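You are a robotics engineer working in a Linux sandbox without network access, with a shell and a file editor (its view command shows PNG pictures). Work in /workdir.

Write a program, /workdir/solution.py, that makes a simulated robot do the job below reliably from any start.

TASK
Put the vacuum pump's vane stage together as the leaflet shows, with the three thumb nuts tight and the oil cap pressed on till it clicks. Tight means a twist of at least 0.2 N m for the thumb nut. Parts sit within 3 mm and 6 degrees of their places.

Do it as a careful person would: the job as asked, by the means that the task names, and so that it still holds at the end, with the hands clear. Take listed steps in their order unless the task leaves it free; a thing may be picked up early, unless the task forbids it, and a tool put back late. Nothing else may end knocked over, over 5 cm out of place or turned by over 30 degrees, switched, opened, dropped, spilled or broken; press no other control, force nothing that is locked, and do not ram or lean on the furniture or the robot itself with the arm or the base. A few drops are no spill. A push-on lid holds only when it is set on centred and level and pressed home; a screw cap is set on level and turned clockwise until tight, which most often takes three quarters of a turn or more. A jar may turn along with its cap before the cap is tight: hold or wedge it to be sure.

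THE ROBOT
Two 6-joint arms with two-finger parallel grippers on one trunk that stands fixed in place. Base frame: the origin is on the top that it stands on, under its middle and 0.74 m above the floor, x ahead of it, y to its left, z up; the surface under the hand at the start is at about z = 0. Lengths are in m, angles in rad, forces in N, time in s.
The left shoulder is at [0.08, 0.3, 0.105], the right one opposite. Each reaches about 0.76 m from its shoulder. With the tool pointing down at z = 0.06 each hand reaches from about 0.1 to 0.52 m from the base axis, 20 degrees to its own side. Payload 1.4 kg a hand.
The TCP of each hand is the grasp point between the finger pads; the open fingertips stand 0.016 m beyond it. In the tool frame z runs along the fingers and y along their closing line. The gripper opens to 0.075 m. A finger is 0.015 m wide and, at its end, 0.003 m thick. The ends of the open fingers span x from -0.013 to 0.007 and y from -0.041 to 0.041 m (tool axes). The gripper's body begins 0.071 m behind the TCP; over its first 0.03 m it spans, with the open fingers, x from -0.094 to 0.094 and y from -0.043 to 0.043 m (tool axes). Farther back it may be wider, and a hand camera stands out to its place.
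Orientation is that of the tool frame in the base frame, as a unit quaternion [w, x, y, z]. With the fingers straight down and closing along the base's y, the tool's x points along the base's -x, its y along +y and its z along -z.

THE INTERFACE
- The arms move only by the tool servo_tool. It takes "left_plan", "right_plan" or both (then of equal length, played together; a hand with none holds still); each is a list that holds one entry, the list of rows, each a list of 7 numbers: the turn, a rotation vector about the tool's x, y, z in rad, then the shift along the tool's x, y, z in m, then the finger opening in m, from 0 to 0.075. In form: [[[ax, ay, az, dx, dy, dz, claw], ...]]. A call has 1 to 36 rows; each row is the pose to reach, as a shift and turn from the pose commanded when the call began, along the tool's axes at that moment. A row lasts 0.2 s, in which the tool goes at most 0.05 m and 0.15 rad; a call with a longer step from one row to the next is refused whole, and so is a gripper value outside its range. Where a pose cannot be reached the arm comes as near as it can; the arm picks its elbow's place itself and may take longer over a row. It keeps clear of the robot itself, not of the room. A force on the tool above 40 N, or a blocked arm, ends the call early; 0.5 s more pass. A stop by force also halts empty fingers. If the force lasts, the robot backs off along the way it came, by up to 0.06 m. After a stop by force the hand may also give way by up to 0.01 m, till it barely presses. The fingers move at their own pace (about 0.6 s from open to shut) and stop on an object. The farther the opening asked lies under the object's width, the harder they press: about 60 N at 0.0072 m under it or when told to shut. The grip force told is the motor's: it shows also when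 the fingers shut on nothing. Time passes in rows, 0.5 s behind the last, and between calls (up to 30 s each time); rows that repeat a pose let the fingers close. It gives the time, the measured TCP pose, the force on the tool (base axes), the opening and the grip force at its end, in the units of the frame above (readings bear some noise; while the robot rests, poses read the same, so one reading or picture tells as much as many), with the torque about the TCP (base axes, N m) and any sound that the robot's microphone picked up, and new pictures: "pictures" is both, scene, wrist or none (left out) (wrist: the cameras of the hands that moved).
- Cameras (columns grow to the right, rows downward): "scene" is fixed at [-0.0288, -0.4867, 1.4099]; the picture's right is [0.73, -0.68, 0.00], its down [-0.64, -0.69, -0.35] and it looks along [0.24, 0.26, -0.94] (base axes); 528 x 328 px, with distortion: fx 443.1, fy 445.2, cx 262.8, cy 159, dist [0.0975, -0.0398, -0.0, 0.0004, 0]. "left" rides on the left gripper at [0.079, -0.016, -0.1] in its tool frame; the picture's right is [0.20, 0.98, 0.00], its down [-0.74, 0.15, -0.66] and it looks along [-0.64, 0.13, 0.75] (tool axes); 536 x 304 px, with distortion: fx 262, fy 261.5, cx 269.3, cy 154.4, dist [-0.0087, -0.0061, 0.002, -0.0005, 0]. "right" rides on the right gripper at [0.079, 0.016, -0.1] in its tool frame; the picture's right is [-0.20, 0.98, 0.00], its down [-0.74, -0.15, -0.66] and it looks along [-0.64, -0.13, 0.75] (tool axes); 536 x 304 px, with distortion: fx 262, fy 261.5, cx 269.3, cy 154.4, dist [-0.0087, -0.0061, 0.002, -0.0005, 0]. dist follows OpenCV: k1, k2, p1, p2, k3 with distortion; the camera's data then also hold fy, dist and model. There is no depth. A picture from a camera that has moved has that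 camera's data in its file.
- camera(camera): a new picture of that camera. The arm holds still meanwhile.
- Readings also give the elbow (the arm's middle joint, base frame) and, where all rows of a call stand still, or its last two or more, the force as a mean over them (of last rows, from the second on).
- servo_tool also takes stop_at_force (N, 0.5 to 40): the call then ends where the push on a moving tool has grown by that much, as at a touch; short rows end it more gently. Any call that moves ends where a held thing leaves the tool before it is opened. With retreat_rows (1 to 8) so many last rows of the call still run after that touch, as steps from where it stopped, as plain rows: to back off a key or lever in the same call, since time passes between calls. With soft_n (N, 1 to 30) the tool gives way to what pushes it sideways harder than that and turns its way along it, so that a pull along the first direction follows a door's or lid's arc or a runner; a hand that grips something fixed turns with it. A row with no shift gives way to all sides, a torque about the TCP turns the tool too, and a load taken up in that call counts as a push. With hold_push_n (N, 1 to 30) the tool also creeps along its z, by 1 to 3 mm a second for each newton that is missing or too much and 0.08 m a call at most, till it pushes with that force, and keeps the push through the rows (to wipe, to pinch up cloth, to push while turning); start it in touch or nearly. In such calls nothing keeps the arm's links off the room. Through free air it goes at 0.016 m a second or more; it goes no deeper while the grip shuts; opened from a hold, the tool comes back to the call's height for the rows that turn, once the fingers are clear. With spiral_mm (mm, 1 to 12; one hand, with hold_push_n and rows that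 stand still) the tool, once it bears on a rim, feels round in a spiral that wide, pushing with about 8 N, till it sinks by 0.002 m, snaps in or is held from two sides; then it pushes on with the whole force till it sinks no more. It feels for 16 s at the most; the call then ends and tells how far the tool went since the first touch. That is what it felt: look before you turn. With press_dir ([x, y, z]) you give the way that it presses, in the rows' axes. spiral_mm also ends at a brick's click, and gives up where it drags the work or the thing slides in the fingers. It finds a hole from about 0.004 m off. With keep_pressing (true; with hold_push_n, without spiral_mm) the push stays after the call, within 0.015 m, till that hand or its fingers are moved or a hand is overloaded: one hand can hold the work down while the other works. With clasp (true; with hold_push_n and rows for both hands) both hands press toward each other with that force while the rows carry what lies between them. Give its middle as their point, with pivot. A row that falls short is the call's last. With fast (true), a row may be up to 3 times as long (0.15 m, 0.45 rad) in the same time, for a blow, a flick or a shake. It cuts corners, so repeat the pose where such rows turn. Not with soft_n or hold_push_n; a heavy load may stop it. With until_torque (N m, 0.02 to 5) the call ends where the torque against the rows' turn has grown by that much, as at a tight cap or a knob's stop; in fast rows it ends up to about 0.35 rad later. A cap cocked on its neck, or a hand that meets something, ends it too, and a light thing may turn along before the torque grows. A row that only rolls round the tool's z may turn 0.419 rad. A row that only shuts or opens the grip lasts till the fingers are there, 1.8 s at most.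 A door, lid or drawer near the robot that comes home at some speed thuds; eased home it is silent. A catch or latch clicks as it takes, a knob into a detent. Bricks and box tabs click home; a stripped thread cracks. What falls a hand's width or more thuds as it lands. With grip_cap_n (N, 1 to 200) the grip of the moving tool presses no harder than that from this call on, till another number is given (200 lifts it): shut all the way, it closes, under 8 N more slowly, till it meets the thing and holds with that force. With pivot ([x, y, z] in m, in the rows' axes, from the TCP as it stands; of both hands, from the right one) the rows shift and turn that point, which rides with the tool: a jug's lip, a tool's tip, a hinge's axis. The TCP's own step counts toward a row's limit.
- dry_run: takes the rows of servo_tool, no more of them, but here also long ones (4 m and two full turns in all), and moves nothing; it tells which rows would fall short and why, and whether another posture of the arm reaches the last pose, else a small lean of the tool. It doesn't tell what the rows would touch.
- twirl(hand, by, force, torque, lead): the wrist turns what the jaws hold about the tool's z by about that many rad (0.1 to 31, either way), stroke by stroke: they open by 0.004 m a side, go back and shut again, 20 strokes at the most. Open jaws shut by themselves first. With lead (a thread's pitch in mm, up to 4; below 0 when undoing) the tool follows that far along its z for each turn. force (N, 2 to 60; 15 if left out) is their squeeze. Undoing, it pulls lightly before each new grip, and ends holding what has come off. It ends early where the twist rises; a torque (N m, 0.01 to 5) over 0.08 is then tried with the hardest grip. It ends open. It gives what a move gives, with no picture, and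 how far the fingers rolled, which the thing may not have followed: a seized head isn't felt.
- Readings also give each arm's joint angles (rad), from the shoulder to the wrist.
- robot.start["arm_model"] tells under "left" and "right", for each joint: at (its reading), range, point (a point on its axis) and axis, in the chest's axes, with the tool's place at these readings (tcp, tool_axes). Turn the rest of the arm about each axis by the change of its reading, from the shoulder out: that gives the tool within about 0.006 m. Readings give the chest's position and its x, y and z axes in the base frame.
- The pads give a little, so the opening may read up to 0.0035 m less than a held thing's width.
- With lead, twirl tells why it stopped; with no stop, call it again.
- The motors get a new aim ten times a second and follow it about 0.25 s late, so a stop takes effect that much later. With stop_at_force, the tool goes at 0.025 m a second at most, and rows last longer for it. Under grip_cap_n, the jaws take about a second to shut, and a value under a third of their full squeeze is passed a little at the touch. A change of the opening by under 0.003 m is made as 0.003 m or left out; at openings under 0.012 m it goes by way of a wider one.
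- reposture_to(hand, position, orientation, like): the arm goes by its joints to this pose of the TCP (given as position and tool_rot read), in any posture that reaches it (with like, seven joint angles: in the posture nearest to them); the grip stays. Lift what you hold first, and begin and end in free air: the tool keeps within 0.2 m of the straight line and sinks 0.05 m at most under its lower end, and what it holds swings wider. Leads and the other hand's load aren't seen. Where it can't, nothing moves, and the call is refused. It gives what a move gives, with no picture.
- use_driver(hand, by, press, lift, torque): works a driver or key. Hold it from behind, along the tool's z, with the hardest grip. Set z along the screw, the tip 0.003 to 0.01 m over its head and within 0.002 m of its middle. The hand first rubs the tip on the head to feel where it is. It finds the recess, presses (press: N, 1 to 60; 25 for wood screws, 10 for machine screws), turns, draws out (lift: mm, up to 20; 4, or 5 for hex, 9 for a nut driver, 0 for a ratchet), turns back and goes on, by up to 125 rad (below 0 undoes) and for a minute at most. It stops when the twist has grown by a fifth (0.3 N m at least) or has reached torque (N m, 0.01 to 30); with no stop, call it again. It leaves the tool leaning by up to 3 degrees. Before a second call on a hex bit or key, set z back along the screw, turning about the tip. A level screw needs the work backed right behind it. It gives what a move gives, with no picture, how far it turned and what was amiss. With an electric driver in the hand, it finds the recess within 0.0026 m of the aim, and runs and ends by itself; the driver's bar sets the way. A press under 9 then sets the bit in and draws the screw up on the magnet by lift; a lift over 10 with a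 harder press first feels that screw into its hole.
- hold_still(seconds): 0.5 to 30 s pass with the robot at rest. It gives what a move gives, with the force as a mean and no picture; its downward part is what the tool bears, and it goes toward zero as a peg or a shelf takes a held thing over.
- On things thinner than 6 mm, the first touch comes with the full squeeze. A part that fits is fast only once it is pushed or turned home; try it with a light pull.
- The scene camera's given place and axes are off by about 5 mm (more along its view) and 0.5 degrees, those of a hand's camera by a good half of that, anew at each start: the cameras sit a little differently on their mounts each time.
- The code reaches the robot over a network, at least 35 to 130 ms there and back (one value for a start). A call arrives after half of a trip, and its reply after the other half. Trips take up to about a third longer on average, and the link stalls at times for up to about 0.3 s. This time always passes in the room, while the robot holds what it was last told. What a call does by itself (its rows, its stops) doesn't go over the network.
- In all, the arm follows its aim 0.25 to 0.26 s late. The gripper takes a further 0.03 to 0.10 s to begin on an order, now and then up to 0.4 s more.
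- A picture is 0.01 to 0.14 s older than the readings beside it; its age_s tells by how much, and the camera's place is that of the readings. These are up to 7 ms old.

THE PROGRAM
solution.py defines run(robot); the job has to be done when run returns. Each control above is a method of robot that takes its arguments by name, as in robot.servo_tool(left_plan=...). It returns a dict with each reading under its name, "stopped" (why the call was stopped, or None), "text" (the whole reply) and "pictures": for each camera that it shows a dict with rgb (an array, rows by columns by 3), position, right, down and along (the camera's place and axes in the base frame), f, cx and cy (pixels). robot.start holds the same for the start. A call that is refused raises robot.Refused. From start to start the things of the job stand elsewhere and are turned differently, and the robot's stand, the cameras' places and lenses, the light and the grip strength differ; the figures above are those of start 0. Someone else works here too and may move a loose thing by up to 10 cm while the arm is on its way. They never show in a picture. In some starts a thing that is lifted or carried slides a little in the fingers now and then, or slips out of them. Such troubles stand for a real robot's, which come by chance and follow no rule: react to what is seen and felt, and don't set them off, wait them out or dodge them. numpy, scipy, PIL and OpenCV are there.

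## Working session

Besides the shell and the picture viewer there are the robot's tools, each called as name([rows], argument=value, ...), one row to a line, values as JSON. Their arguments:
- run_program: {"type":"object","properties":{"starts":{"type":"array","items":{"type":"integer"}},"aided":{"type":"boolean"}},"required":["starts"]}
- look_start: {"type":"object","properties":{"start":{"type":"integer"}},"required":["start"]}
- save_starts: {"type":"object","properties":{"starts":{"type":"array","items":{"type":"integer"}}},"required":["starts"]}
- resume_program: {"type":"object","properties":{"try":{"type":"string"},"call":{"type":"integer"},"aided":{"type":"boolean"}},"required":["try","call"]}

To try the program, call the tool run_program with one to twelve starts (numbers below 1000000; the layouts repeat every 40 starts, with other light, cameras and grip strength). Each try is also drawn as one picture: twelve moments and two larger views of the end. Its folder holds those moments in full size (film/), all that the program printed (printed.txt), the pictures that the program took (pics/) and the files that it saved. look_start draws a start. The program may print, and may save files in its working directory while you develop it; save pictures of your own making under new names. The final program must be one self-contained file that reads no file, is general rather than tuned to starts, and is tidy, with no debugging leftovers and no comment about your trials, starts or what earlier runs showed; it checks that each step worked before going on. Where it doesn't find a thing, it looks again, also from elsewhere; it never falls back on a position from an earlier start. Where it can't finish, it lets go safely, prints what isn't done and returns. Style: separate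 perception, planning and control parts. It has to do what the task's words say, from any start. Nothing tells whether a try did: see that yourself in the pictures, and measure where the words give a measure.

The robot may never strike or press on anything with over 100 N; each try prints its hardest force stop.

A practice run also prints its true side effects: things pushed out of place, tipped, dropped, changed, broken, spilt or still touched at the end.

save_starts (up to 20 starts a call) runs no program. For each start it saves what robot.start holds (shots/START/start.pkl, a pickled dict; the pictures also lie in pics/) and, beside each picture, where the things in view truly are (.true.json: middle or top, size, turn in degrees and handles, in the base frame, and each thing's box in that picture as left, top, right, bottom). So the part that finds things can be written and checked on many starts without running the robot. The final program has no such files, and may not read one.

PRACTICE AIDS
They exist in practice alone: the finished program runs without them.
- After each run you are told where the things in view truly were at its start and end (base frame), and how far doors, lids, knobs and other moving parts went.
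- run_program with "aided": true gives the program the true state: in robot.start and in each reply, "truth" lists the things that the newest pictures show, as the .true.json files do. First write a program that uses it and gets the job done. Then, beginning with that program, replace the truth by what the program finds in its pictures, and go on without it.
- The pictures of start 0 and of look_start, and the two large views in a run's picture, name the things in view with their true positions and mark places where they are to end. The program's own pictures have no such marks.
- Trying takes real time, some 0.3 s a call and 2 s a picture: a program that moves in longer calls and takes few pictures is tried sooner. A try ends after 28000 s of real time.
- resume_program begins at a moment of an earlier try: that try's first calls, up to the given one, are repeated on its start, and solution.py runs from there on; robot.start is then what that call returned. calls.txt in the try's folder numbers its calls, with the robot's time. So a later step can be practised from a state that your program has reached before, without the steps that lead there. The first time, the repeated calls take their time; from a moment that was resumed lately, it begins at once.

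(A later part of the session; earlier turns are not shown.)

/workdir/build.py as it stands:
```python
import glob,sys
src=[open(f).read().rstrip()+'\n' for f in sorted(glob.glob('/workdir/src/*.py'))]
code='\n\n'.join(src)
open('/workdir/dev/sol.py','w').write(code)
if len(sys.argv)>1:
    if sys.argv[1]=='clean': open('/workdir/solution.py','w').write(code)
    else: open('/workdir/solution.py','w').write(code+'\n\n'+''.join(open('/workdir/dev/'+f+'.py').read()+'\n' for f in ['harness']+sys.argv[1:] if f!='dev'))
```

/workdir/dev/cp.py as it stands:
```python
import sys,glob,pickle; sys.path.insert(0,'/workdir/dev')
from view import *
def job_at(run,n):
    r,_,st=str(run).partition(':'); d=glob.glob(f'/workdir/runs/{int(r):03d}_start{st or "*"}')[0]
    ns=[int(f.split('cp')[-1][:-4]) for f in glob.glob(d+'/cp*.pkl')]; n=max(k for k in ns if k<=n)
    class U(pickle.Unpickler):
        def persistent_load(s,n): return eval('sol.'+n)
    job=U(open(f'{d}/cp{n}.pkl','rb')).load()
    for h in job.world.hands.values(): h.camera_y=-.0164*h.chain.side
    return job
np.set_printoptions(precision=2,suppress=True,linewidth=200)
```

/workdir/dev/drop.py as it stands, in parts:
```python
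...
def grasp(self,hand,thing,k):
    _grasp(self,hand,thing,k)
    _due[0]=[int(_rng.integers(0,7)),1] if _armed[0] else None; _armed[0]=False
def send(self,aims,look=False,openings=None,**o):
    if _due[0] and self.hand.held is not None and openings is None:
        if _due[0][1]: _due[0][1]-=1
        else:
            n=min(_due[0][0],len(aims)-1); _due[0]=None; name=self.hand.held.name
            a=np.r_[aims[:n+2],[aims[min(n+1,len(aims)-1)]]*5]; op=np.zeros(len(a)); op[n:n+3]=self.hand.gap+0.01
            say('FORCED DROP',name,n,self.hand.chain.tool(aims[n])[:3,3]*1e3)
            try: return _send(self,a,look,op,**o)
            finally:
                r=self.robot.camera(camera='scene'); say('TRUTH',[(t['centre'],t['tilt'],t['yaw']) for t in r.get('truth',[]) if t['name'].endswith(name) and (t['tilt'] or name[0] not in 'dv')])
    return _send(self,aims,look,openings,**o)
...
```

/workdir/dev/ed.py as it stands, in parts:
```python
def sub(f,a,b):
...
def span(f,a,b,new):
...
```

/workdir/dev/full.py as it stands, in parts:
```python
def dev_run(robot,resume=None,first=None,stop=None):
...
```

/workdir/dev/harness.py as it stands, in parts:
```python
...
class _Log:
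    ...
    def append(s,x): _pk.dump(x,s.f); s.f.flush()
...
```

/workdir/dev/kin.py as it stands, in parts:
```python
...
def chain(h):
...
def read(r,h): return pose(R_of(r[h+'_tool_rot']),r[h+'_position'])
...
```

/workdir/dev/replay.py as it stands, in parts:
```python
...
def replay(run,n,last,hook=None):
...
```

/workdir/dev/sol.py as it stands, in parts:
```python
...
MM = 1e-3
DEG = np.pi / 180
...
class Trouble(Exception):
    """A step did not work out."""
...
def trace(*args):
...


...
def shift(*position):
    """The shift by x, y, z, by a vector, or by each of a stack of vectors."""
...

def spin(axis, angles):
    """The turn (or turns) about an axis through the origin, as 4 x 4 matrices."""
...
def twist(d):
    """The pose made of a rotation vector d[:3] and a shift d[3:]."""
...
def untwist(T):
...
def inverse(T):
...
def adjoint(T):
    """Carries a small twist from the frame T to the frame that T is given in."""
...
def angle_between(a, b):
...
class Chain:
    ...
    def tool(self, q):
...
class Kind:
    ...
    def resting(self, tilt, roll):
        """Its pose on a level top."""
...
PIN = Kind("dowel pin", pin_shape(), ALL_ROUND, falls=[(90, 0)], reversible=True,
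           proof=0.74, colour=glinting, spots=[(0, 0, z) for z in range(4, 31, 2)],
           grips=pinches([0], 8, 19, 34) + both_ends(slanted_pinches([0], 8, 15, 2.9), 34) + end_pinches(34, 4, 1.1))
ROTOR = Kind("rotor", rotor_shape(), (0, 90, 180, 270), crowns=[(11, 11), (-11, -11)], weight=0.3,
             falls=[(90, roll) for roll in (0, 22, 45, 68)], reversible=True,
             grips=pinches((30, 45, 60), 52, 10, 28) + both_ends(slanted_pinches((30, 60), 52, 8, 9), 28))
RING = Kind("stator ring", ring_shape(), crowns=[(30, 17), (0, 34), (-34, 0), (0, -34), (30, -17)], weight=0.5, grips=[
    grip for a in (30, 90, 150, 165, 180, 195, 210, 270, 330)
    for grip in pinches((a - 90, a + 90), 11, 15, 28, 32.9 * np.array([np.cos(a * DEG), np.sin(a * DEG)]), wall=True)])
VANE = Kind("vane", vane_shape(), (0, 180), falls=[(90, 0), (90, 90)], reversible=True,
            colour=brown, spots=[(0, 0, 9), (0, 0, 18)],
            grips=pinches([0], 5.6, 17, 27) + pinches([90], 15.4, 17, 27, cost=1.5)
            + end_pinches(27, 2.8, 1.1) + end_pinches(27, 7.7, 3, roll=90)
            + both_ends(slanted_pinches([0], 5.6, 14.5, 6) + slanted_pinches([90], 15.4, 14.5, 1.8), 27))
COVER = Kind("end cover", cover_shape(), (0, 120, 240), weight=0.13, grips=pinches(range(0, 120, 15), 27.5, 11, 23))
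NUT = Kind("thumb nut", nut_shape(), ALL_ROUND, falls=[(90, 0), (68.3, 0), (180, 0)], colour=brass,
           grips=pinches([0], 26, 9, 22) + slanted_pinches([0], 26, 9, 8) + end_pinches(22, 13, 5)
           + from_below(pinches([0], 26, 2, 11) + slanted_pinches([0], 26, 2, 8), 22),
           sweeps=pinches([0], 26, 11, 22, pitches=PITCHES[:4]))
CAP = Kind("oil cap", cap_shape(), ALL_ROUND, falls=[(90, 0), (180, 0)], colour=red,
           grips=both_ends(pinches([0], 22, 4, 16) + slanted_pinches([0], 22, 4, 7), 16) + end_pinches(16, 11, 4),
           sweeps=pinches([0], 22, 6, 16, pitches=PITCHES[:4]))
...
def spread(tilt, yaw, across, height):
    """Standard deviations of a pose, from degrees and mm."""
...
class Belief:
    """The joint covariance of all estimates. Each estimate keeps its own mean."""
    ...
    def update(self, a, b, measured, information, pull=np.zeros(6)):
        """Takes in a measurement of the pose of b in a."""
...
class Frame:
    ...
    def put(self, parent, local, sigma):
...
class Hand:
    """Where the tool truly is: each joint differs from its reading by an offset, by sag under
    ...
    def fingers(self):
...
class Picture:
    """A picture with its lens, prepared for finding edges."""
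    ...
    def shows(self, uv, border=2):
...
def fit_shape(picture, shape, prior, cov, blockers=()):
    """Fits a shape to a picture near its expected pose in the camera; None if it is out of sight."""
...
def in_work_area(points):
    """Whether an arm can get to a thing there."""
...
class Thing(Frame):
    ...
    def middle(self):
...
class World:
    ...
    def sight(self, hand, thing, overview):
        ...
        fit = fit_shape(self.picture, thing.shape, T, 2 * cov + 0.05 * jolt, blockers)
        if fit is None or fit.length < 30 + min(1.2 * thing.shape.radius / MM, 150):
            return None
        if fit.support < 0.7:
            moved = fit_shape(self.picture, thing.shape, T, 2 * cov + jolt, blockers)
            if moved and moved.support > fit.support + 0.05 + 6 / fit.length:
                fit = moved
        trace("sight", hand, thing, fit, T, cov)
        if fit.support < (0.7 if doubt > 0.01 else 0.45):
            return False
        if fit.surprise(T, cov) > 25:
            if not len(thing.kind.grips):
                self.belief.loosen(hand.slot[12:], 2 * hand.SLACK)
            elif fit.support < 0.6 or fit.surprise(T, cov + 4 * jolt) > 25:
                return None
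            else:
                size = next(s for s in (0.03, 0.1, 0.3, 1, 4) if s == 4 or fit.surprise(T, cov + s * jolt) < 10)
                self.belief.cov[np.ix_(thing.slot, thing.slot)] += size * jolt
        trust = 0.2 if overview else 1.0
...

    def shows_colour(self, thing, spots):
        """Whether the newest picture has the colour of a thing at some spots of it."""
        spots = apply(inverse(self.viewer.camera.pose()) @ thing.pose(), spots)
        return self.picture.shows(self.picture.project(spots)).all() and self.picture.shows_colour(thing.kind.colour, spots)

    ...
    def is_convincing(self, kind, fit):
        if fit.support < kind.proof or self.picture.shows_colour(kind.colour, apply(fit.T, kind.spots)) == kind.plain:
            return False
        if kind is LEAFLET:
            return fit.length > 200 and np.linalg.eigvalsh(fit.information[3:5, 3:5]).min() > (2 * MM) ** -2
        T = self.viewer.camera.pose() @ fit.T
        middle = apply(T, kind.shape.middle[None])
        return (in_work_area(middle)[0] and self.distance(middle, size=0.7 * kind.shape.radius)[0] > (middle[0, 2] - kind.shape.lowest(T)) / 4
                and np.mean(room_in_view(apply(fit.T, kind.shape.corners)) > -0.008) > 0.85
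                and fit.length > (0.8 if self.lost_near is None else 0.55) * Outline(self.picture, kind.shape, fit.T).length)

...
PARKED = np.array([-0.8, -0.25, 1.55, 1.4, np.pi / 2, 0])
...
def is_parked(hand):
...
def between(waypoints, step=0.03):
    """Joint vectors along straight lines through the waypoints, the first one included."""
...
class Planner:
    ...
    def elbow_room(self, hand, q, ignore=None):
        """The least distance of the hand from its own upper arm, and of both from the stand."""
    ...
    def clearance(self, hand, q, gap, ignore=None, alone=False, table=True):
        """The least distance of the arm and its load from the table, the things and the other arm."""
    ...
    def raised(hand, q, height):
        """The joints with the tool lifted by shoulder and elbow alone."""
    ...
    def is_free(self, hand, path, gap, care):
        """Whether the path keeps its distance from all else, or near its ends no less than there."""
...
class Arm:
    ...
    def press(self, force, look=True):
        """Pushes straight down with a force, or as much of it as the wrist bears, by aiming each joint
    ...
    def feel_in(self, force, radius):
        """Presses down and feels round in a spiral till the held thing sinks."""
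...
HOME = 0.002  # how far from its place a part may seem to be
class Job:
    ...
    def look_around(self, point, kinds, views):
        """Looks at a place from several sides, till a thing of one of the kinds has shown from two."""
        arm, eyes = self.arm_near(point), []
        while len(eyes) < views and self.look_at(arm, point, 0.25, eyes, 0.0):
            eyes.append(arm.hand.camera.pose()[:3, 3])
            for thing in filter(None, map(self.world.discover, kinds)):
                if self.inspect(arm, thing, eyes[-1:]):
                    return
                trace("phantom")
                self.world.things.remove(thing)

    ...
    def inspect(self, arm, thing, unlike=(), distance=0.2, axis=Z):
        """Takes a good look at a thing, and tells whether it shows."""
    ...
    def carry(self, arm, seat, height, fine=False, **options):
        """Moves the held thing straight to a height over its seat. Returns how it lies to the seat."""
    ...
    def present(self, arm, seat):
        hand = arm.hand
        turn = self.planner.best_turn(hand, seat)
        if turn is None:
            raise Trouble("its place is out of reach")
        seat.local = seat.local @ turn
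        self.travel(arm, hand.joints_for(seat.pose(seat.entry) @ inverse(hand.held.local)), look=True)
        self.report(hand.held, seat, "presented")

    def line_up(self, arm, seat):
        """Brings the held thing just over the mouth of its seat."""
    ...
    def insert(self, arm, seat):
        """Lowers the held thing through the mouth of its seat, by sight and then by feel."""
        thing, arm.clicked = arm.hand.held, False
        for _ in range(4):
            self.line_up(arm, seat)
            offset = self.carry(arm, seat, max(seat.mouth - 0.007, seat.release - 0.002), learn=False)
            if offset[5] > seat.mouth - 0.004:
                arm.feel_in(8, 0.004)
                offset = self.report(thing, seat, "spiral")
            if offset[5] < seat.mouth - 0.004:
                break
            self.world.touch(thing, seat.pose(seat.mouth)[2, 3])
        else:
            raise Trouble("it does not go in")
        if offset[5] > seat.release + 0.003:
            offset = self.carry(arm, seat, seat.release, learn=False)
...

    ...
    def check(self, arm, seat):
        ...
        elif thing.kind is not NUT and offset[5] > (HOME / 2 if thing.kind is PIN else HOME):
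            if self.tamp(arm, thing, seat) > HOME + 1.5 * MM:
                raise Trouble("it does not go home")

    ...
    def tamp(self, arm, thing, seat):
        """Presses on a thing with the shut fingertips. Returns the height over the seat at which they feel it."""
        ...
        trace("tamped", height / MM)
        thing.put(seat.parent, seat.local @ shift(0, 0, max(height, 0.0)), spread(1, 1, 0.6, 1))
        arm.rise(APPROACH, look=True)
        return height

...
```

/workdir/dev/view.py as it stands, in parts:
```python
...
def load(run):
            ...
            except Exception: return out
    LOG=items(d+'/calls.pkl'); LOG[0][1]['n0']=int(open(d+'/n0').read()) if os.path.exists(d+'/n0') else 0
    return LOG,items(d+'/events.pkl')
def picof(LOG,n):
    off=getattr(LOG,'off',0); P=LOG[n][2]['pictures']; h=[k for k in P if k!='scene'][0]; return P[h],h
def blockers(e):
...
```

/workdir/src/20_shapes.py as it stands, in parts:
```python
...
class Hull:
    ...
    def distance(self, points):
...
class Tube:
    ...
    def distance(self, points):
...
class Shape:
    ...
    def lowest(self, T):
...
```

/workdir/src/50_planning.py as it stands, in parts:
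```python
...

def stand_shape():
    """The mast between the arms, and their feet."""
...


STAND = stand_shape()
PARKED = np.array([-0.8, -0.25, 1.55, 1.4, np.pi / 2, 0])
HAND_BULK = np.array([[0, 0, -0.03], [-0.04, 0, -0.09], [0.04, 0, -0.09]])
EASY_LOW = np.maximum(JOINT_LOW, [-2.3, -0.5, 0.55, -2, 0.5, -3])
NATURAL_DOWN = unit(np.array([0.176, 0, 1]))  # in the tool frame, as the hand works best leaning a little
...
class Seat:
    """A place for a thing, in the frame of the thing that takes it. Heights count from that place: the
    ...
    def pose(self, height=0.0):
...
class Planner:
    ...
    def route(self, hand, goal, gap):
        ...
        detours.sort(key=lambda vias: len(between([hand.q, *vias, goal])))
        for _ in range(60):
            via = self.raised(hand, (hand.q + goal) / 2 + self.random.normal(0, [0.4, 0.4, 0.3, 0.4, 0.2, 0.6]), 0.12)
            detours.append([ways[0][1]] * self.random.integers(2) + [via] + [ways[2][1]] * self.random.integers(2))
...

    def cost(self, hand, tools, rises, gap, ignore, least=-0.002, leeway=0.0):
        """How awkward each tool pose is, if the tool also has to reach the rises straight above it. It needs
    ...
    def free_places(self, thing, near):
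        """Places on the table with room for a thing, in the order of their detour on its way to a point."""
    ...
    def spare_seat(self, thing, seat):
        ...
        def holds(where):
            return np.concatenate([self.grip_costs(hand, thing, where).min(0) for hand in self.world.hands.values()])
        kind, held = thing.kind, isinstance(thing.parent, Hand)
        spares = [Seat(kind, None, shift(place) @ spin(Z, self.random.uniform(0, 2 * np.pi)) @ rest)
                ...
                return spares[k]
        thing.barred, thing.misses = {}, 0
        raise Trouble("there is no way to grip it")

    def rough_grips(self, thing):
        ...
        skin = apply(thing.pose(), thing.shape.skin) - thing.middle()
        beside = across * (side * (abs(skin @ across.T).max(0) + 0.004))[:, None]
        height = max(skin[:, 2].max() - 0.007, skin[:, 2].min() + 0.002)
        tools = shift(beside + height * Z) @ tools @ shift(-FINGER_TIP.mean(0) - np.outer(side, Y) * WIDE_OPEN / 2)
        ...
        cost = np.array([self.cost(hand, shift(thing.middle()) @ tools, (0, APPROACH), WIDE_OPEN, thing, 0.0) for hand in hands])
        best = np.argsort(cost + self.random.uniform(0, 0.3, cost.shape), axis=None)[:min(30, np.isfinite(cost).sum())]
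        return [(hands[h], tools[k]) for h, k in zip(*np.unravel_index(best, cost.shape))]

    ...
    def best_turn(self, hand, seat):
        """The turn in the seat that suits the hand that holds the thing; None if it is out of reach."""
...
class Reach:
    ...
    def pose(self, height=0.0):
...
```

```bash
cd /workdir && cp -r src src_bak7 && cat > tmp/h3.py <<'E'
import sys,time,glob,pickle,collections; sys.path.insert(0,'/workdir/dev')
from cp import *
def items(f):
    f=open(f,'rb'); out=[]
    while True:
        try: out.append(pickle.load(f))
        except Exception: return out
K={k.name:k for k in (PIN,ROTOR,RING,VANE,COVER,NUT,CAP)}
S=collections.defaultdict(list); ims=[]; tot=collections.Counter()
for d in sorted(glob.glob('/workdir/runs/03[0-9]*')):
    EV=items(d+'/events.pkl') if glob.glob(d+'/events.pkl') else []
    E=[e for e in EV if e['ev']=='sight' and e['held']]
    for e in E: S[e['name']].append(e['support'])
    E=[e for e in E if e['support']<.55]
    if not E or glob.glob(d+'/n0'): continue
    LOG=items(d+'/calls.pkl')
    for e in E[:8]:
        n=e['n']; cam=Hand(Belief(),e['hand']).camera.local; kind=K[e['name']]
        pic=Picture(LOG[n][2]['pictures'][e['hand']],48); T=e['prior']; local=cam@T; B=blockers(e)
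        pads=inverse(local)@shift(0,0,.008); A=adjoint(pads)
        jolt=A@np.diag(np.square([0.04,0.07,0.03,1.5*MM,0.3*MM,2*MM]))@A.T
        t0=time.time(); R=[]
        for tilt,roll,z in itertools.product((-.3,0,.3),(-.15,0,.15),(0,.008)):
            P=T@pads@twist([roll,tilt,0,0,0,z])@inverse(pads)
            f=fit_shape(pic,kind.shape,P,jolt+np.diag(spread(.3,.3,.3,.3)**2),B)
            if f: R.append((f.support-6/f.length,f))
        f=max(R,key=lambda r:r[0])[1]; tot[kind.name]+=1
        if f.support>e['support']+.08:
            print(d[-11:],n,kind.name,round(float(e['support']),2),round(e['length']),'->',round(float(f.support),2),round(f.length),round(time.time()-t0,1),(untwist(inverse(T@pads)@f.T@pads)/np.repeat([DEG,MM],3)).round())
print(tot)
for k,v in S.items(): print(k,len(v),np.quantile(v,[.01,.05,.25,.5,.9]))
E
python build.py && python tmp/h3.py
```

```text
031_start34 651 oil cap 0.5 170 -> 0.66 126 0.2 [0. 7. 0. 1. 0. 2.]
032_start31 53 dowel pin 0.53 50 -> 0.69 38 0.2 [ -2. -15.   0.   0.   0.  -1.]
032_start35 213 dowel pin 0.55 82 -> 0.69 82 0.2 [-0. 15.  0. -3. -0.  5.]
032_start35 347 vane 0.54 114 -> 0.71 136 0.2 [-2.  8.  1.  2.  0. -0.]
033_start35 105 dowel pin 0.43 76 -> 0.59 64 0.1 [10. -2. -1. -2. -0. -0.]
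033_start37 158 dowel pin 0.51 80 -> 0.64 120 0.2 [ 9. 16. -2. -1.  0. -1.]
/033_start7 146 dowel pin 0.54 72 -> 0.78 78 0.1 [ -4. -20.  -1.  -0.  -0.  10.]
035_start20 86 dowel pin 0.52 100 -> 0.66 106 0.1 [ 9. 15.  0.  2. -0.  1.]
035_start20 91 dowel pin 0.52 94 -> 0.66 92 0.1 [-1. 16. -0. -1. -0.  8.]
035_start20 93 dowel pin 0.54 96 -> 0.67 96 0.1 [-9. 16.  0. -1.  0.  8.]
035_start20 95 dowel pin 0.5 94 -> 0.67 92 0.1 [ 8. 19. -1. -0. -0.  8.]
035_start36 102 dowel pin 0.54 96 -> 0.7 82 0.1 [-8. 20.  2. -1.  0.  7.]
036_start45 151 vane 0.54 94 -> 0.75 126 0.2 [-2.  8.  0.  2.  0.  0.]
036_start47 428 thumb nut 0.51 232 -> 0.72 238 0.2 [ 8. -4. -0.  1.  0. -1.]
036_start74 432 thumb nut 0.55 216 -> 0.65 234 0.2 [ 8. -6.  1. -1. -0.  0.]
039_start40 121 stator ring 0.31 1606 -> 0.61 1517 0.7 [-4.  5.  1.  4. -1.  8.]
039_start40 123 stator ring 0.17 1576 -> 0.38 1657 0.7 [ 0. -2.  4.  4.  0. 11.]
039_start40 125 stator ring 0.18 1563 -> 0.31 1582 0.7 [ 1.  5.  2.  2.  0. 13.]
039_start40 127 stator ring 0.16 1588 -> 0.33 1599 0.7 [-1.  4.  0.  5. -0. 11.]
039_start40 129 stator ring 0.23 1615 -> 0.33 1593 0.7 [ 1.  5.  3.  2.  0. 13.]
039_start40 131 stator ring 0.22 1627 -> 0.35 1591 0.7 [-1.  5.  5.  1. -0. 11.]
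039_start40 133 stator ring 0.19 1562 -> 0.32 1548 0.7 [-2.  6.  1.  3. -1. 12.]
039_start40 134 stator ring 0.19 1548 -> 0.58 1507 0.6 [11. 23.  3.  4. -1. 10.]
039_start44 168 vane 0.53 90 -> 0.68 124 0.2 [ 1.  7. -1.  2. -0. -0.]
039_start46 80 dowel pin 0.51 116 -> 0.73 114 0.1 [-5. -0. -3.  0. -0.  0.]
039_start48 31 dowel pin 0.53 68 -> 0.74 60 0.1 [-1.  6. -0. -3. -0.  5.]
039_start48 36 dowel pin 0.51 64 -> 0.65 64 0.1 [ 1. -2. -1. -0. -0.  0.]
039_start48 151 vane 0.54 106 -> 0.68 130 0.2 [ 2.  7. -1.  2. -0.  0.]
039_start48 546 thumb nut 0.54 224 -> 0.63 244 0.2 [  0. -10.   0.   1.  -0.  -4.]
039_start52 70 dowel pin 0.48 122 -> 0.69 142 0.1 [-1. 17.  0.  3. -0.  9.]
Counter({'stator ring': 27, 'dowel pin': 17, 'end cover': 9, 'vane': 8, 'thumb nut': 3, 'oil cap': 1})
dowel pin 662 [0.52 0.58 0.68 0.76 0.89]
rotor 303 [0.66 0.7  0.77 0.8  0.85]
stator ring 294 [0.18 0.51 0.59 0.63 0.66]
vane 560 [0.54 0.6  0.69 0.75 0.9 ]
end cover 182 [0.53 0.56 0.61 0.65 0.69]
thumb nut 462 [0.58 0.62 0.7  0.74 0.81]
oil cap 423 [0.58 0.68 0.74 0.78 0.92]
```

```bash
cd /workdir && cat tmp/sp.py; python tmp/sp.py | tail -50
```

```text
import glob,re,collections,numpy as np
R=collections.defaultdict(list)
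num=lambda s:[float(x) for x in re.findall(r'-?\d+\.?\d*',s)]
for f in sorted(glob.glob('/workdir/runs/0[3-9]*/trace.txt')):
    prev=None
    for l in open(f):
        m=re.match(r'\[(\d+)\] grip (.*?) (left|right) yaw (\S+) pitch (\S+) (\S+)',l)
        if m: name=m[2]; rel=int(m[6]); used=0
        if re.match(r'\[\d+\] at -?\d',l): prev=num(l)[2:]
        if re.match(r'\[\d+\] spiral',l):
            v=num(l)[1:]; R[name,abs(rel)>=40].append((prev[5],np.hypot(*prev[3:5]),v[5],np.hypot(*v[3:5]),np.hypot(*v[:2]),rel,f.split('/')[-2][1:]+':'+l.split()[0]))
for k,v in sorted(R.items()):
    a=np.array([x[:5] for x in v]); print(k,len(v),'z before',np.quantile(a[:,0],[.1,.5,.9]).round(1),'z after',np.quantile(a[:,2],[.1,.5,.9]).round(1),'lateral after',np.quantile(a[:,3],[.5,.9,1]).round(1),'tilt',np.quantile(a[:,4],[.5,.9,1]).round(1))
for x in R['dowel pin',True]: print('  ',np.round(x[:6],1).tolist(),x[6])
('dowel pin', False) 72 z before [ 8.6  9.6 10.3] z after [1.6 3.8 5. ] lateral after [0.7 1.2 2.2] tilt [1.3 2.2 3. ]
('dowel pin', True) 28 z before [ 9.1 10.6 48.9] z after [ 3.6  6.  48.6] lateral after [ 4.4  9.4 13.4] tilt [6.4 8.4 8.7]
('oil cap', False) 51 z before [5.6 7.7 7.9] z after [-1.2  8.1  8.3] lateral after [1.4 3.1 6.7] tilt [4.1 4.4 8.7]
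('oil cap', True) 10 z before [7.4 8.  8.6] z after [1.  7.6 8.1] lateral after [5.3 8.1 8.2] tilt [5.5 6.8 7. ]
('rotor', True) 1 z before [21.8 21.8 21.8] z after [0.1 0.1 0.1] lateral after [1.1 1.1 1.1] tilt [1.4 1.4 1.4]
('stator ring', False) 1 z before [65.6 65.6 65.6] z after [48.8 48.8 48.8] lateral after [16.8 16.8 16.8] tilt [4.2 4.2 4.2]
('thumb nut', False) 23 z before [12.7 14.  14.8] z after [ 5.3  5.8 11.8] lateral after [2.3 3.6 3.8] tilt [1.7 3.5 7.3]
('thumb nut', True) 3 z before [11.3 11.9 14.8] z after [7.5 8.7 8.9] lateral after [2.8 3.2 3.3] tilt [3.2 5.4 5.9]
('vane', False) 3 z before [26.7 26.7 28.2] z after [15.4 26.8 27.2] lateral after [1.8 2.3 2.4] tilt [1.3 1.9 2. ]
('vane', True) 2 z before [26.  26.1 26.2] z after [14.2 16.4 18.5] lateral after [2.9 3.  3. ] tilt [5.9 9.  9.8]
   [9.5, 0.7, 4.2, 2.8, 8.5, -45.0] 32_start1:[116]
   [53.4, 11.3, 53.0, 10.4, 6.8, -40.0] 32_start35:[176]
   [50.5, 13.2, 50.0, 13.4, 7.3, -40.0] 32_start35:[189]
   [48.2, 14.4, 45.3, 12.5, 5.7, -40.0] 32_start35:[202]
   [50.5, 7.3, 50.9, 7.9, 6.5, -40.0] 32_start36:[76]
   [47.8, 8.7, 48.0, 9.0, 7.0, -40.0] 32_start36:[89]
   [43.0, 6.2, 43.2, 6.5, 5.1, -40.0] 32_start36:[102]
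   [40.1, 7.5, 40.0, 7.6, 4.9, -40.0] 32_start36:[115]
   [10.3, 0.4, 6.6, 2.2, 8.6, -45.0] 32_start36:[208]
   [11.4, 0.7, 3.1, 4.2, 7.8, -45.0] 32_start38:[82]
   [10.0, 1.7, 4.6, 5.1, 8.4, 50.0] 33_start12:[141]
   [11.1, 0.2, 7.9, 3.1, 7.1, -45.0] 33_start26:[104]
   [10.9, 0.2, 5.3, 4.4, 8.7, -45.0] 33_start31:[123]
   [8.5, 0.3, 2.5, 4.3, 7.1, -45.0] 33_start35:[128]
   [10.3, 2.1, 7.9, 5.6, 6.1, 60.0] 33_start36:[123]
   [9.7, 0.7, 3.7, 3.8, 5.8, 60.0] 33_start5:[84]
   [10.2, 1.5, 5.6, 2.9, 4.2, 60.0] 33_start7:[154]
   [8.2, 0.6, 3.4, 3.2, 6.4, -45.0] 35_start14:[112]
   [11.1, 0.7, 7.3, 3.0, 5.0, -40.0] 35_start18:[95]
   [10.4, 1.2, 6.3, 4.0, 6.3, 60.0] 35_start2:[100]
   [9.0, 0.5, 4.0, 2.8, 7.3, -45.0] 35_start20:[91]
   [9.7, 0.4, 5.1, 3.7, 7.0, -45.0] 35_start3:[161]
   [9.2, 1.8, 4.8, 4.9, 4.6, 60.0] 35_start37:[105]
   [11.2, 0.6, 6.9, 2.9, 6.0, -45.0] 39_start40:[87]
   [10.0, 1.2, 5.6, 3.8, 6.5, 60.0] 39_start43:[67]
   [9.9, 1.2, 4.5, 5.3, 4.8, 60.0] 39_start44:[75]
   [10.9, 0.6, 6.4, 8.9, 5.4, -40.0] 39_start46:[104]
   [11.4, 0.6, 5.7, 5.7, 3.2, -45.0] 39_start52:[88]
```

```bash
cd /workdir && grep -h "tamped" runs/03[0-9]*/trace.txt | awk '{print $3}' | sort -n | awk '{a[NR]=$1} END{print NR; for(i=1;i<=8;i++) printf "%.1f ", a[i]; print ""; for(i=1;i<10;i++) printf "%.1f ", a[int(NR*i/10)]; print ""; for(i=NR-8;i<=NR;i++) printf "%.1f ", a[i]}'; echo; grep -n "JOINT_LOW\b.*=\|JOINT_HIGH.*=" src/*.py | head -3
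cat > tmp/r2.py <<'E'
import sys,time,pickle; sys.path.insert(0,'/workdir/dev')
from replay import *
job=replay('39:64',43,112)
h=[h for h in job.world.hands.values() if not is_parked(h)][0]; p=job.planner
print(h.q,h.gap,h.chain.tool(PARKED)[:3,3],p.elbow_room(h,h.q[None]))
for tuck in (PARKED,[0,-0.45,1.2,1.4,1.57,0],[0,-0.4,0.9,1.2,1.57,0],[0,-0.45,1.0,1.45,1.57,0],[0,-0.45,1.4,1.45,1.57,0]):
    a,b=np.array(tuck),np.array(tuck); a[0]=h.q[0]; b[0]=PARKED[0]
    path=between([h.q,a,b,PARKED]); print(tuck,h.chain.tool(b)[:3,3],p.is_free(h,path,h.gap,1),p.is_free(h,path,h.gap,.5),p.elbow_room(h,path).min(),p.clearance(h,path,h.gap).min())
for sig in (1,2):
  ok=0; t0=time.time()
  for _ in range(200):
    via=p.raised(h,(h.q+PARKED)/2+sig*p.random.normal(0,[.4,.4,.3,.4,.2,.6]),.12); ok+=p.is_free(h,between([h.q,via,PARKED]),h.gap,.5)
  print(sig,ok,time.time()-t0)
ok=0
for _ in range(200):
    s=p.random.uniform(); via=p.raised(h,h.q+s*(PARKED-h.q)+p.random.normal(0,[.4,.4,.3,.4,.2,.6]),.12); ok+=p.is_free(h,between([h.q,via,PARKED]),h.gap,.5)
print('share',ok)
E
python tmp/r2.py
```

```text
19
-20.1 -0.6 0.1 1.3 1.5 1.5 1.6 1.8 
-20.1 0.1 1.5 1.6 2.0 2.1 2.3 2.4 2.6 
2.1 2.3 2.3 2.4 2.4 2.4 2.6 3.6 6.7 
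src/10_geometry.py:73:JOINT_LOW = np.array([-2.583, -1.536, 0.035, -1.536, 0.035, -2.059])
src/10_geometry.py:74:JOINT_HIGH = np.array([3.019, 2.059, 3.054, 1.536, 3.107, 2.059])
src/10_geometry.py:135:    return np.nan_to_num(np.minimum(q - JOINT_LOW, JOINT_HIGH - q).min(-1), nan=-1.0)
dowel pin: it slipped out of the fingers
dowel pin: there is no free way for the arm
dowel pin: there is no free way for the arm
dowel pin: there is no free way for the arm
dowel pin: there is no free way for the arm
dowel pin: there is no free way for the arm
dowel pin: there is no free way for the arm
dowel pin: there is no free way for the arm
dowel pin: there is no free way for the arm
dowel pin: there is no free way for the arm
dowel pin: there is no free way for the arm
dowel pin: there is no free way for the arm
[ 2.29 -0.2   1.6   1.5   2.21  1.17] 0.0 [0.23 0.47 0.25] [0.03]
[-0.8  -0.25  1.55  1.4   1.57  0.  ] [0.23 0.47 0.25] False False -0.030898276291105954 0.19131911883935465
[0, -0.45, 1.2, 1.4, 1.57, 0] [0.2  0.45 0.39] True True 0.02604117560030699 0.22463700276403786
[0, -0.4, 0.9, 1.2, 1.57, 0] [0.21 0.45 0.52] True True 0.025599489540258362 0.22463700276403786
[0, -0.45, 1.0, 1.45, 1.57, 0] [0.19 0.43 0.44] True True 0.02604117560030699 0.22463700276403786
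[0, -0.45, 1.4, 1.45, 1.57, 0] [0.2  0.44 0.33] True True 0.02604117560030699 0.22463700276403786
1 0 1.2919867038726807
2 8 1.8188586235046387
share 5
```

```bash
cd /workdir && cat > tmp/e1.py <<'E'
import sys; sys.path.insert(0,'/workdir/dev')
from ed import *
# stand shape goes with the other shapes
src=open(L).read()
a=src.index('def stand_shape'); b=src.index('STAND = stand_shape()\n')
block=src[a:b]
open(L,'w').write(src[:a]+src[b+len('STAND = stand_shape()\n'):])
open(S,'w').write(open(S).read().rstrip()+'\n\n\n'+block+'STAND = stand_shape()\n')
sub(L,'''PARKED = np.array([-0.8, -0.25, 1.55, 1.4, np.pi / 2, 0])
''','''PARKED = np.array([-0.8, -0.25, 1.55, 1.4, np.pi / 2, 0])
TUCKED = np.array([-0.45, 1.2, 1.4, np.pi / 2, 0])  # all joints but the first, so that the arm swings past the mast
''')
sub(L,'''        for _ in range(60):
            via =''','''        detours.append([ways[0][1], np.r_[hand.q[0], TUCKED], np.r_[goal[0], TUCKED], ways[2][1]])
        detours.append(detours[-1][1:3])
        for _ in range(60):
            via =''')
span(L,'''        kind, held = thing.kind, isinstance(thing.parent, Hand)''','''        thing.barred, thing.misses = {}, 0''','''
        def seats(rests):
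            return [Seat(kind, None, shift(place) @ spin(Z, self.random.uniform(0, 2 * np.pi)) @ rest) for place in places for rest in rests]
        kind, held = thing.kind, isinstance(thing.parent, Hand)
        places = self.free_places(thing, (seat or thing).pose()[:3, 3])[:80:2]
        spares = seats(kind.rests[:2])
        there = np.array([holds(spare) for spare in spares])
        onward, transfer = (there + (holds(seat) if seat else 0)).min(1), (there[:, None] + there).min(2)
        for _ in range(2):
            onward = np.minimum(onward, (transfer + onward).min(1) + 3)
        total = onward + (0 if held else (there + holds(None)).min(1))
        if held:  # failing all else, it is let down as it hangs in the fingers
            x, y, z = thing.pose()[2, :3]
            for spare in [spares[k] for k in np.argsort(total)] + seats([kind.resting(np.arctan2(np.hypot(x, y), z), np.arctan2(x, y))]):
                if self.best_turn(thing.parent, spare) is not None:
                    return spare
        elif np.isfinite(total.min()):
            return spares[total.argmin()]
''')
sub(L,'''        beside = across * (side * (abs(skin @ across.T).max(0) + 0.004))[:, None]
''','''        half_width = abs(skin @ across.T).max(0)
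        beside = across * (side * (half_width + 0.004))[:, None]
''')
sub(L,'''np.argsort(cost + self.random.uniform(0, 0.3, cost.shape), axis=None)''','''np.argsort(cost + 100 * half_width + self.random.uniform(0, 0.3, cost.shape), axis=None)''')
sub(W,'''        if fit.support < (0.7 if doubt > 0.01 else 0.45):
            return False
''','''        if fit.support < (0.7 if doubt > 0.01 else 0.45):
            return thing.parent is hand and fit.length > 400 and self.regain(hand, thing, blockers)
''')
sub(W,'''    def shows_colour(self, thing, spots):''','''    def regain(self, hand, thing, blockers):
        """Looks for a big held thing that has slid or tipped far in the fingers. Tells whether it shows."""
        pads, cov = shift(0, 0, 0.008), thing.jolt() + np.diag(spread(2, 2, 0.4, 0.4) ** 2)
        slides = [pads @ twist([roll, tilt, 0, 0, 0, z]) @ inverse(pads)
                  for roll, tilt, z in itertools.product((-0.15, 0, 0.15), (-0.3, 0, 0.3), (0, 0.008, 0.014))]
        fits = [fit_shape(self.picture, thing.shape, inverse(hand.camera.local) @ slide @ thing.local, cov, blockers) for slide in slides]
        fit = max(fits, key=lambda fit: fit.support if fit and fit.length > 400 else 0)
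        trace("regain", fit and fit.support)
        if not fit or fit.support < 0.5:
            return False
        thing.put(hand, hand.camera.local @ fit.T, spread(3, 3, 3, 3))
        self.belief.update(hand.camera, thing, fit.T, fit.information, fit.pull)
        return True

    def shows_colour(self, thing, spots):''')
sub(W,'''        return (in_work_area(middle)[0] and self.distance(middle, size=0.7 * kind.shape.radius)[0] > (middle[0, 2] - kind.shape.lowest(T)) / 4
''','''        room = min(self.distance(middle, size=0.7 * kind.shape.radius)[0], STAND.distance(middle)[0] + 0.01)
        return (in_work_area(middle)[0] and room > (middle[0, 2] - kind.shape.lowest(T)) / 4
''')
sub(J,'''                if self.inspect(arm, thing, eyes[-1:]):
                    return
''','''                if self.inspect(arm, thing, eyes[-1:]) is None:
                    self.inspect(arm, thing, [eyes[-1], arm.hand.camera.pose()[:3, 3]])
                if thing.seen:
                    return
''')
sub(J,'''            self.line_up(arm, seat)
            offset = self.carry(arm, seat, max(seat.mouth - 0.007, seat.release - 0.002), learn=False)
            if offset[5] > seat.mouth - 0.004:
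                arm.feel_in(8, 0.004)
''','''            self.line_up(arm, seat)
            if thing.seen is False and thing.shape.radius > 0.04:
                raise Trouble("it has shifted in the fingers")
            offset = self.carry(arm, seat, max(seat.mouth - 0.007, seat.release - 0.002), learn=False)
            if offset[5] > seat.mouth - 0.004:
                if angle_between(arm.hand.pose()[:3, 2], -Z) < 36 * DEG:
                    arm.feel_in(8, 0.004)
                else:  # the soft wrist of a slanting hand would wander off in a spiral
                    arm.press(9)
''')
sub(J,'''            if self.tamp(arm, thing, seat) > HOME + 1.5 * MM:''','''            if abs(self.tamp(arm, thing, seat)) > HOME + 1.5 * MM:''')
sub(J,'''        thing.put(seat.parent, seat.local @ shift(0, 0, max(height, 0.0)), spread(1, 1, 0.6, 1))
''','''        if height > -2 * HOME:  # else they have slid off it
            thing.put(seat.parent, seat.local @ shift(0, 0, max(height, 0.0)), spread(1, 1, 0.6, 1))
''')
E
cat dev/ed.py; python tmp/e1.py && python build.py && sed -n '/def spare_seat/,/def rough_grips/p' src/50_planning.py; sed -n '/def ring_shape/,/def vane_shape/p' src/20_shapes.py; python -c "
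import sys; sys.path.insert(0,'dev'); from sol import *
for k in (PIN,ROTOR,RING,VANE,COVER,NUT,CAP): print(k.name,k.shape.radius)"
```

```text
def sub(f,a,b):
    f='/workdir/'+f; s=open(f).read(); assert s.count(a)==1,(f,a,s.count(a)); open(f,'w').write(s.replace(a,b))
def span(f,a,b,new):
    f='/workdir/'+f; s=open(f).read(); i=s.index(a); j=s.index(b,i) if b else len(s); open(f,'w').write(s[:i]+new+s[j:])
G,S,K,P,W,L,C,J=['src/'+n+'.py' for n in ('10_geometry','20_shapes','25_kinds','30_perception','35_world','50_planning','60_control','70_job')]
    def spare_seat(self, thing, seat):
        """A free place on the table, standing or lying, that the thing can be brought to and from which it
        gets to its seat with the least fuss."""
        def holds(where):
            return np.concatenate([self.grip_costs(hand, thing, where).min(0) for hand in self.world.hands.values()])

        def seats(rests):
            return [Seat(kind, None, shift(place) @ spin(Z, self.random.uniform(0, 2 * np.pi)) @ rest) for place in places for rest in rests]
        kind, held = thing.kind, isinstance(thing.parent, Hand)
        places = self.free_places(thing, (seat or thing).pose()[:3, 3])[:80:2]
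        spares = seats(kind.rests[:2])
        there = np.array([holds(spare) for spare in spares])
        onward, transfer = (there + (holds(seat) if seat else 0)).min(1), (there[:, None] + there).min(2)
        for _ in range(2):
            onward = np.minimum(onward, (transfer + onward).min(1) + 3)
        total = onward + (0 if held else (there + holds(None)).min(1))
        if held:  # failing all else, it is let down as it hangs in the fingers
            x, y, z = thing.pose()[2, :3]
            for spare in [spares[k] for k in np.argsort(total)] + seats([kind.resting(np.arctan2(np.hypot(x, y), z), np.arctan2(x, y))]):
                if self.best_turn(thing.parent, spare) is not None:
                    return spare
        elif np.isfinite(total.min()):
            return spares[total.argmin()]
        thing.barred, thing.misses = {}, 0
        raise Trouble("there is no way to grip it")

    def rough_grips(self, thing):Traceback (most recent call last):
  File "<string>", line 2, in <module>
    import sys; sys.path.insert(0,'dev'); from sol import *
                                          ^^^^^^^^^^^^^^^^^
  File "/workdir/dev/sol.py", line 187, in <module>
    STAND = stand_shape()
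  File "/workdir/dev/sol.py", line 177, in stand_shape
    s = Shape()
        ^^^^^
NameError: name 'Shape' is not defined
```

```bash
cd /workdir && python - <<'E'
new=open('src/20_shapes.py').read().strip()
old=open('src_bak7/20_shapes.py').read().rstrip()
open('src/20_shapes.py','w').write(old+'\n\n\n'+new+'\n')
E
python build.py; diff src/20_shapes.py src_bak7/20_shapes.py; python -c "
import sys; sys.path.insert(0,'dev'); from sol import *
for k in (PIN,ROTOR,RING,VANE,COVER,NUT,CAP): print(k.name,k.shape.radius)"; cat > tmp/r3.py <<'E'
import sys,time,pickle; sys.path.insert(0,'/workdir/dev')
from replay import *
def hook(job,robot):
    def tr(w,*a):
        if w=='sight' and a[1].kind is RING and robot.n>115: print(robot.n,'see',round(a[3-1].support,2))
        elif w in('regain','TROUBLE','presented') or w.startswith('at ') and robot.n>115: print(robot.n,w,*a)
    sol.trace=tr
try: job=replay('39:40',118,140,hook)
except AssertionError as e: print(e)
E
python tmp/r3.py
```

```text
290,304d289
< 
< 
< def stand_shape():
<     """The mast between the arms, and their feet."""
<     s = Shape()
<     s.cylinder(0, 0, 20, 0, 700)
<     s.cylinder(0, 0, 36, 0, 60)
<     for y in (-300, 300):
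<         s.cylinder(60, y, 28, 0, 130)
<         s.solids.append(Hull([np.array([60 + r * np.cos(a), y + r * np.sin(a) + 71 * np.sign(np.sin(a)), z]) * MM
<                               for a in np.arange(1, 16, 2) * np.pi / 8 for r, z in ((25, 0), (25, 48), (12, 64))]))
<     return s.finish()
< 
< 
< STAND = stand_shape()
dowel pin 0.01657034700903998
rotor 0.029529646120466803
stator ring 0.06406822422469409
vane 0.015791770008456937
end cover 0.06521363555492235
thumb nut 0.0170293863659264
oil cap 0.013601470508735444
116 see 0.6
116 at grip [-0.38 -0.32  0.67  8.64  2.35 27.17]
118 see 0.59
118 at grip [-0.04 -0.16  0.25 -0.16 -0.79 -0.26]
120 see 0.6
121 see 0.31
121 regain 0.6187473341066815
121 presented [-6.1  4.3 -0.2] [-1.3 -7.7 57.2]
123 see 0.37
123 regain 0.5767635607447282
123 at 61 [ 0.9  0.1 -5.1] [ 2.7 -1.4 52.4]
125 see 0.6
125 at 55 [ 0.6  0.1 -6. ] [ 4.3 -0.6 52.9]
127 see 0.62
127 at 55 [ 0.6  0.3 -6.1] [ 4.4 -0.7 53.3]
129 see 0.62
129 at 55 [ 0.6  0.3 -6.1] [ 4.5 -0.6 53.4]
131 see 0.6
131 at 55 [ 0.5  0.4 -6.2] [ 4.6 -0.5 53.5]
133 see 0.6
133 at 44 [ 0.5 -0.1 -7. ] [ 6.1  1.2 52.4]
134 see 0.21
134 regain 0.5479437746722121
136 at 14 [-19.  -13.1  -7.1] [10.4  5.9 53.7]
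(137, 'reposture_to', 'servo_tool')
```

```bash
cd /workdir && cat dev/dpin.py; cat dev/rep dev/drep; grep -h "slipped" runs/0[12]*/printed.txt runs/03[0-9]*/printed.txt 2>/dev/null | sort | uniq -c; for d in runs/0[1-3]*; do if [ -f $d/trace.txt ] && ! grep -q "FORCED" $d/trace.txt; then echo $d $(grep -h "TROUBLE it slipped" -c $d/trace.txt) $(grep -h "slipped" $d/printed.txt | cut -d: -f1 | tr '\n' ','); fi; done | awk '$2>0{n++; print} END{print NR,n}' | tail -40
```

```text
DROPS={'dowel pin':(1,2),'rotor':(1,)}
def run(robot): dev_run(robot,stop=lambda job,seat: seat.kind is RING)
#!/bin/bash
# usage: rep RUN  -- one-line summaries of all starts of a run
for d in $(ls -dv /workdir/runs/$(printf %03d $1)_start*); do
f=$d/trace.txt
echo "== ${d##*_} calls $(tail -1 $f | cut -d']' -f1 | tr -d '[') done $(grep -c DONE $f) spirals $(grep -c '] spiral' $f) tamps $(grep -c tamped $f) | $(grep -o 'stroke 0\.[2-9][0-9]' $f | cut -d' ' -f2 | tr '\n' ' ')"
grep -e TROUBLE -e MOVED -e Error -e REFUSED -e "heard" -e "stopped in" -e "out of reach" $f | grep -v -e "it sank" -e "torque grew" -e "'snap'" | sed -E 's/servo_tool (left|right) rows [0-9]+ t [0-9.]+//; s/M \[[^]]*\]//; s/  */ /g' | cut -c1-${COLS:-150} | head -${N:-12}
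done
#!/bin/bash
for d in $(ls -dv /workdir/runs/$(printf %03d $1)_start*); do echo "== ${d##*_}"; awk '/FORCED DROP/{p=1} p' $d/trace.txt | grep -e TRUTH -e "] found" -e phantom -e TROUBLE -e "DONE" -e "passed its limit" -e Error | grep -v -e "slipped" | sed -E 's/dowel pin/pin/; s/thumb //; s/  */ /g; s/\[(-?[0-9]\.[0-9]* ?){3}\] -?[0-9]+$//; s/\.[0-9]([] ])/\1/g' | cut -c1-90 | head -${N:-24} | tr '\n' '|'; echo; done
     53 dowel pin: it slipped out of the fingers
     10 end cover: it slipped out of the fingers
      8 oil cap: it slipped out of the fingers
     23 rotor: it slipped out of the fingers
      3 stator ring: it slipped out of the fingers
     21 thumb nut: it slipped out of the fingers
     11 vane: it slipped out of the fingers
runs/026_start1 2 end cover,thumb nut,
runs/026_start12 2 stator ring,stator ring,
runs/026_start39 1 thumb nut,
runs/027_start1 1 thumb nut,
runs/027_start18 1 thumb nut,
runs/036_start45 1 rotor,
runs/036_start58 3 vane,thumb nut,thumb nut,
runs/036_start74 3 end cover,thumb nut,thumb nut,
96 8
```

```bash
cd /workdir && for d in 026_start1 026_start12 026_start39 027_start1 027_start18 036_start45 036_start58 036_start74; do echo == $d; grep -v "  see \|  dry" runs/$d/trace.txt | grep -B3 "TROUBLE it slipped" | grep -v "^--" | sed -E 's/F \[.*M \[[^]]*\]//' | cut -c1-130 | grep -v TROUBLE; done
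```

```text
== 026_start1
[160]   servo_tool right rows 4 t 380.6 gap 0.0269   
[160] gap 26.9 27.5
[161]   servo_tool right rows 7 t 382.2 gap 0.0  stopped in row 6 (right hand): the held thing left the tool; the commanded pose i
[1056]   servo_tool right rows 7 t 1549.7 gap 0.0248   
[1056] in hand [ 0.21 -2.3   1.01  0.14 -0.08 -0.75]
[1057]   servo_tool right rows 23 t 1552.4 gap 0.0  stopped in row 9 (right hand): the held thing left the tool; the commanded pos
== 026_start12
[66]   servo_tool left rows 7 t 178.6 gap 0.0097   
[66] in hand [-0.63 -0.02 -0.86  0.16  0.21 -0.88]
[67]   servo_tool left rows 12 t 181.1 gap 0.0  stopped in row 8 (left hand): the held thing left the tool; the commanded pose is 
[77]   servo_tool left rows 4 t 202.5 gap 0.0097   
[77] gap 9.7 11.0
[78]   servo_tool left rows 7 t 204.3 gap 0.0  stopped in row 7 (left hand): the held thing left the tool; the commanded pose is n
== 026_start39
[153]   servo_tool right rows 7 t 350.0 gap 0.0249   
[153] in hand [ 0.21 -1.82  0.36 -0.41 -0.02  0.64]
[154]   servo_tool right rows 11 t 352.5 gap 0.0  stopped in row 8 (right hand): the held thing left the tool; the commanded pose 
== 027_start1
[432]   servo_tool right rows 7 t 1040.3 gap 0.0248   
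[432] in hand [ 0.18 -1.67 -0.17  1.66 -0.14  0.13]
[433]   servo_tool right rows 15 t 1042.6 gap 0.0  stopped in row 7 (right hand): the held thing left the tool; the commanded pose
== 027_start18
[151]   servo_tool left rows 7 t 354.3 gap 0.0245   
[151] in hand [-0.12 -2.07  0.06  1.03 -0.01 -0.97]
[152]   servo_tool left rows 24 t 357.7 gap 0.0  stopped in row 14 (left hand): the held thing left the tool; the commanded pose i
== 036_start45
[75]   servo_tool left rows 7 t 196.7 gap 0.0513   
[75] in hand [-0.28 -0.49  0.18 -0.84 -0.01  0.55]
[76]   servo_tool left rows 29 t 199.2 gap 0.0  stopped in row 9 (left hand): the held thing left the tool; the commanded pose is 
== 036_start58
[117]   servo_tool left rows 7 t 275.9 gap 0.0051   
[117] in hand [ 0.04 -0.91  0.39  0.06  0.01  0.86]
[118]   servo_tool left rows 14 t 279.0 gap 0.0  stopped in row 11 (left hand): the held thing left the tool; the commanded pose i
[425]   servo_tool left rows 7 t 1023.0 gap 0.0248   
[425] in hand [ 0.1   1.14 -0.3   0.16 -0.02  0.36]
[426]   servo_tool left rows 30 t 1025.8 gap 0.0  stopped in row 9 (left hand): the held thing left the tool; the commanded pose i
[452]   servo_tool right rows 7 t 1093.0 gap 0.0245   
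[452] in hand [ 0.87  0.44 -0.79  0.05 -0.19 -1.23]
[453]   servo_tool right rows 29 t 1095.2 gap 0.0  stopped in row 6 (right hand): the held thing left the tool; the commanded pose
== 036_start74
[153]   servo_tool right rows 4 t 359.2 gap 0.0269   
[153] gap 26.9 27.5
[154]   servo_tool right rows 7 t 361.2 gap 0.0  stopped in row 7 (right hand): the held thing left the tool; the commanded pose i
[181]   servo_tool right rows 7 t 416.6 gap 0.0246   
[181] in hand [ 0.35 -2.56  0.75  1.29 -0.07  0.25]
[182]   servo_tool right rows 19 t 419.4 gap 0.0  stopped in row 9 (right hand): the held thing left the tool; the commanded pose 
[296]   servo_tool right rows 4 t 734.1 gap 0.0246   
[296] gap 24.6 26.0
[297]   servo_tool right rows 7 t 736.2 gap 0.0  stopped in row 7 (right hand): the held thing left the tool; the commanded pose i
```

```bash
cd /workdir && sed -i 's/_due\[0\]=\[int(_rng.integers(0,7)),1\]/_due[0]=[int(_rng.integers(*ROWS)),1]/; s/^_rng=/ROWS=(0,12)\n_rng=/; s/n=min(_due\[0\]\[0\],len(aims)-1)/n=min(_due[0][0],len(aims)-3)/' dev/drop.py && cat > dev/dbig.py <<'E'
DROPS={'dowel pin':(2,),'stator ring':(1,),'end cover':(1,)}; ROWS=(4,13)
_seats=Job.seats
Job.seats=lambda self:(s for s in _seats(self) if s.kind is not VANE)
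def run(robot): dev_run(robot,stop=lambda job,seat: seat.kind is NUT)
E
python build.py full drop dbig
```

```text
(no output)
```

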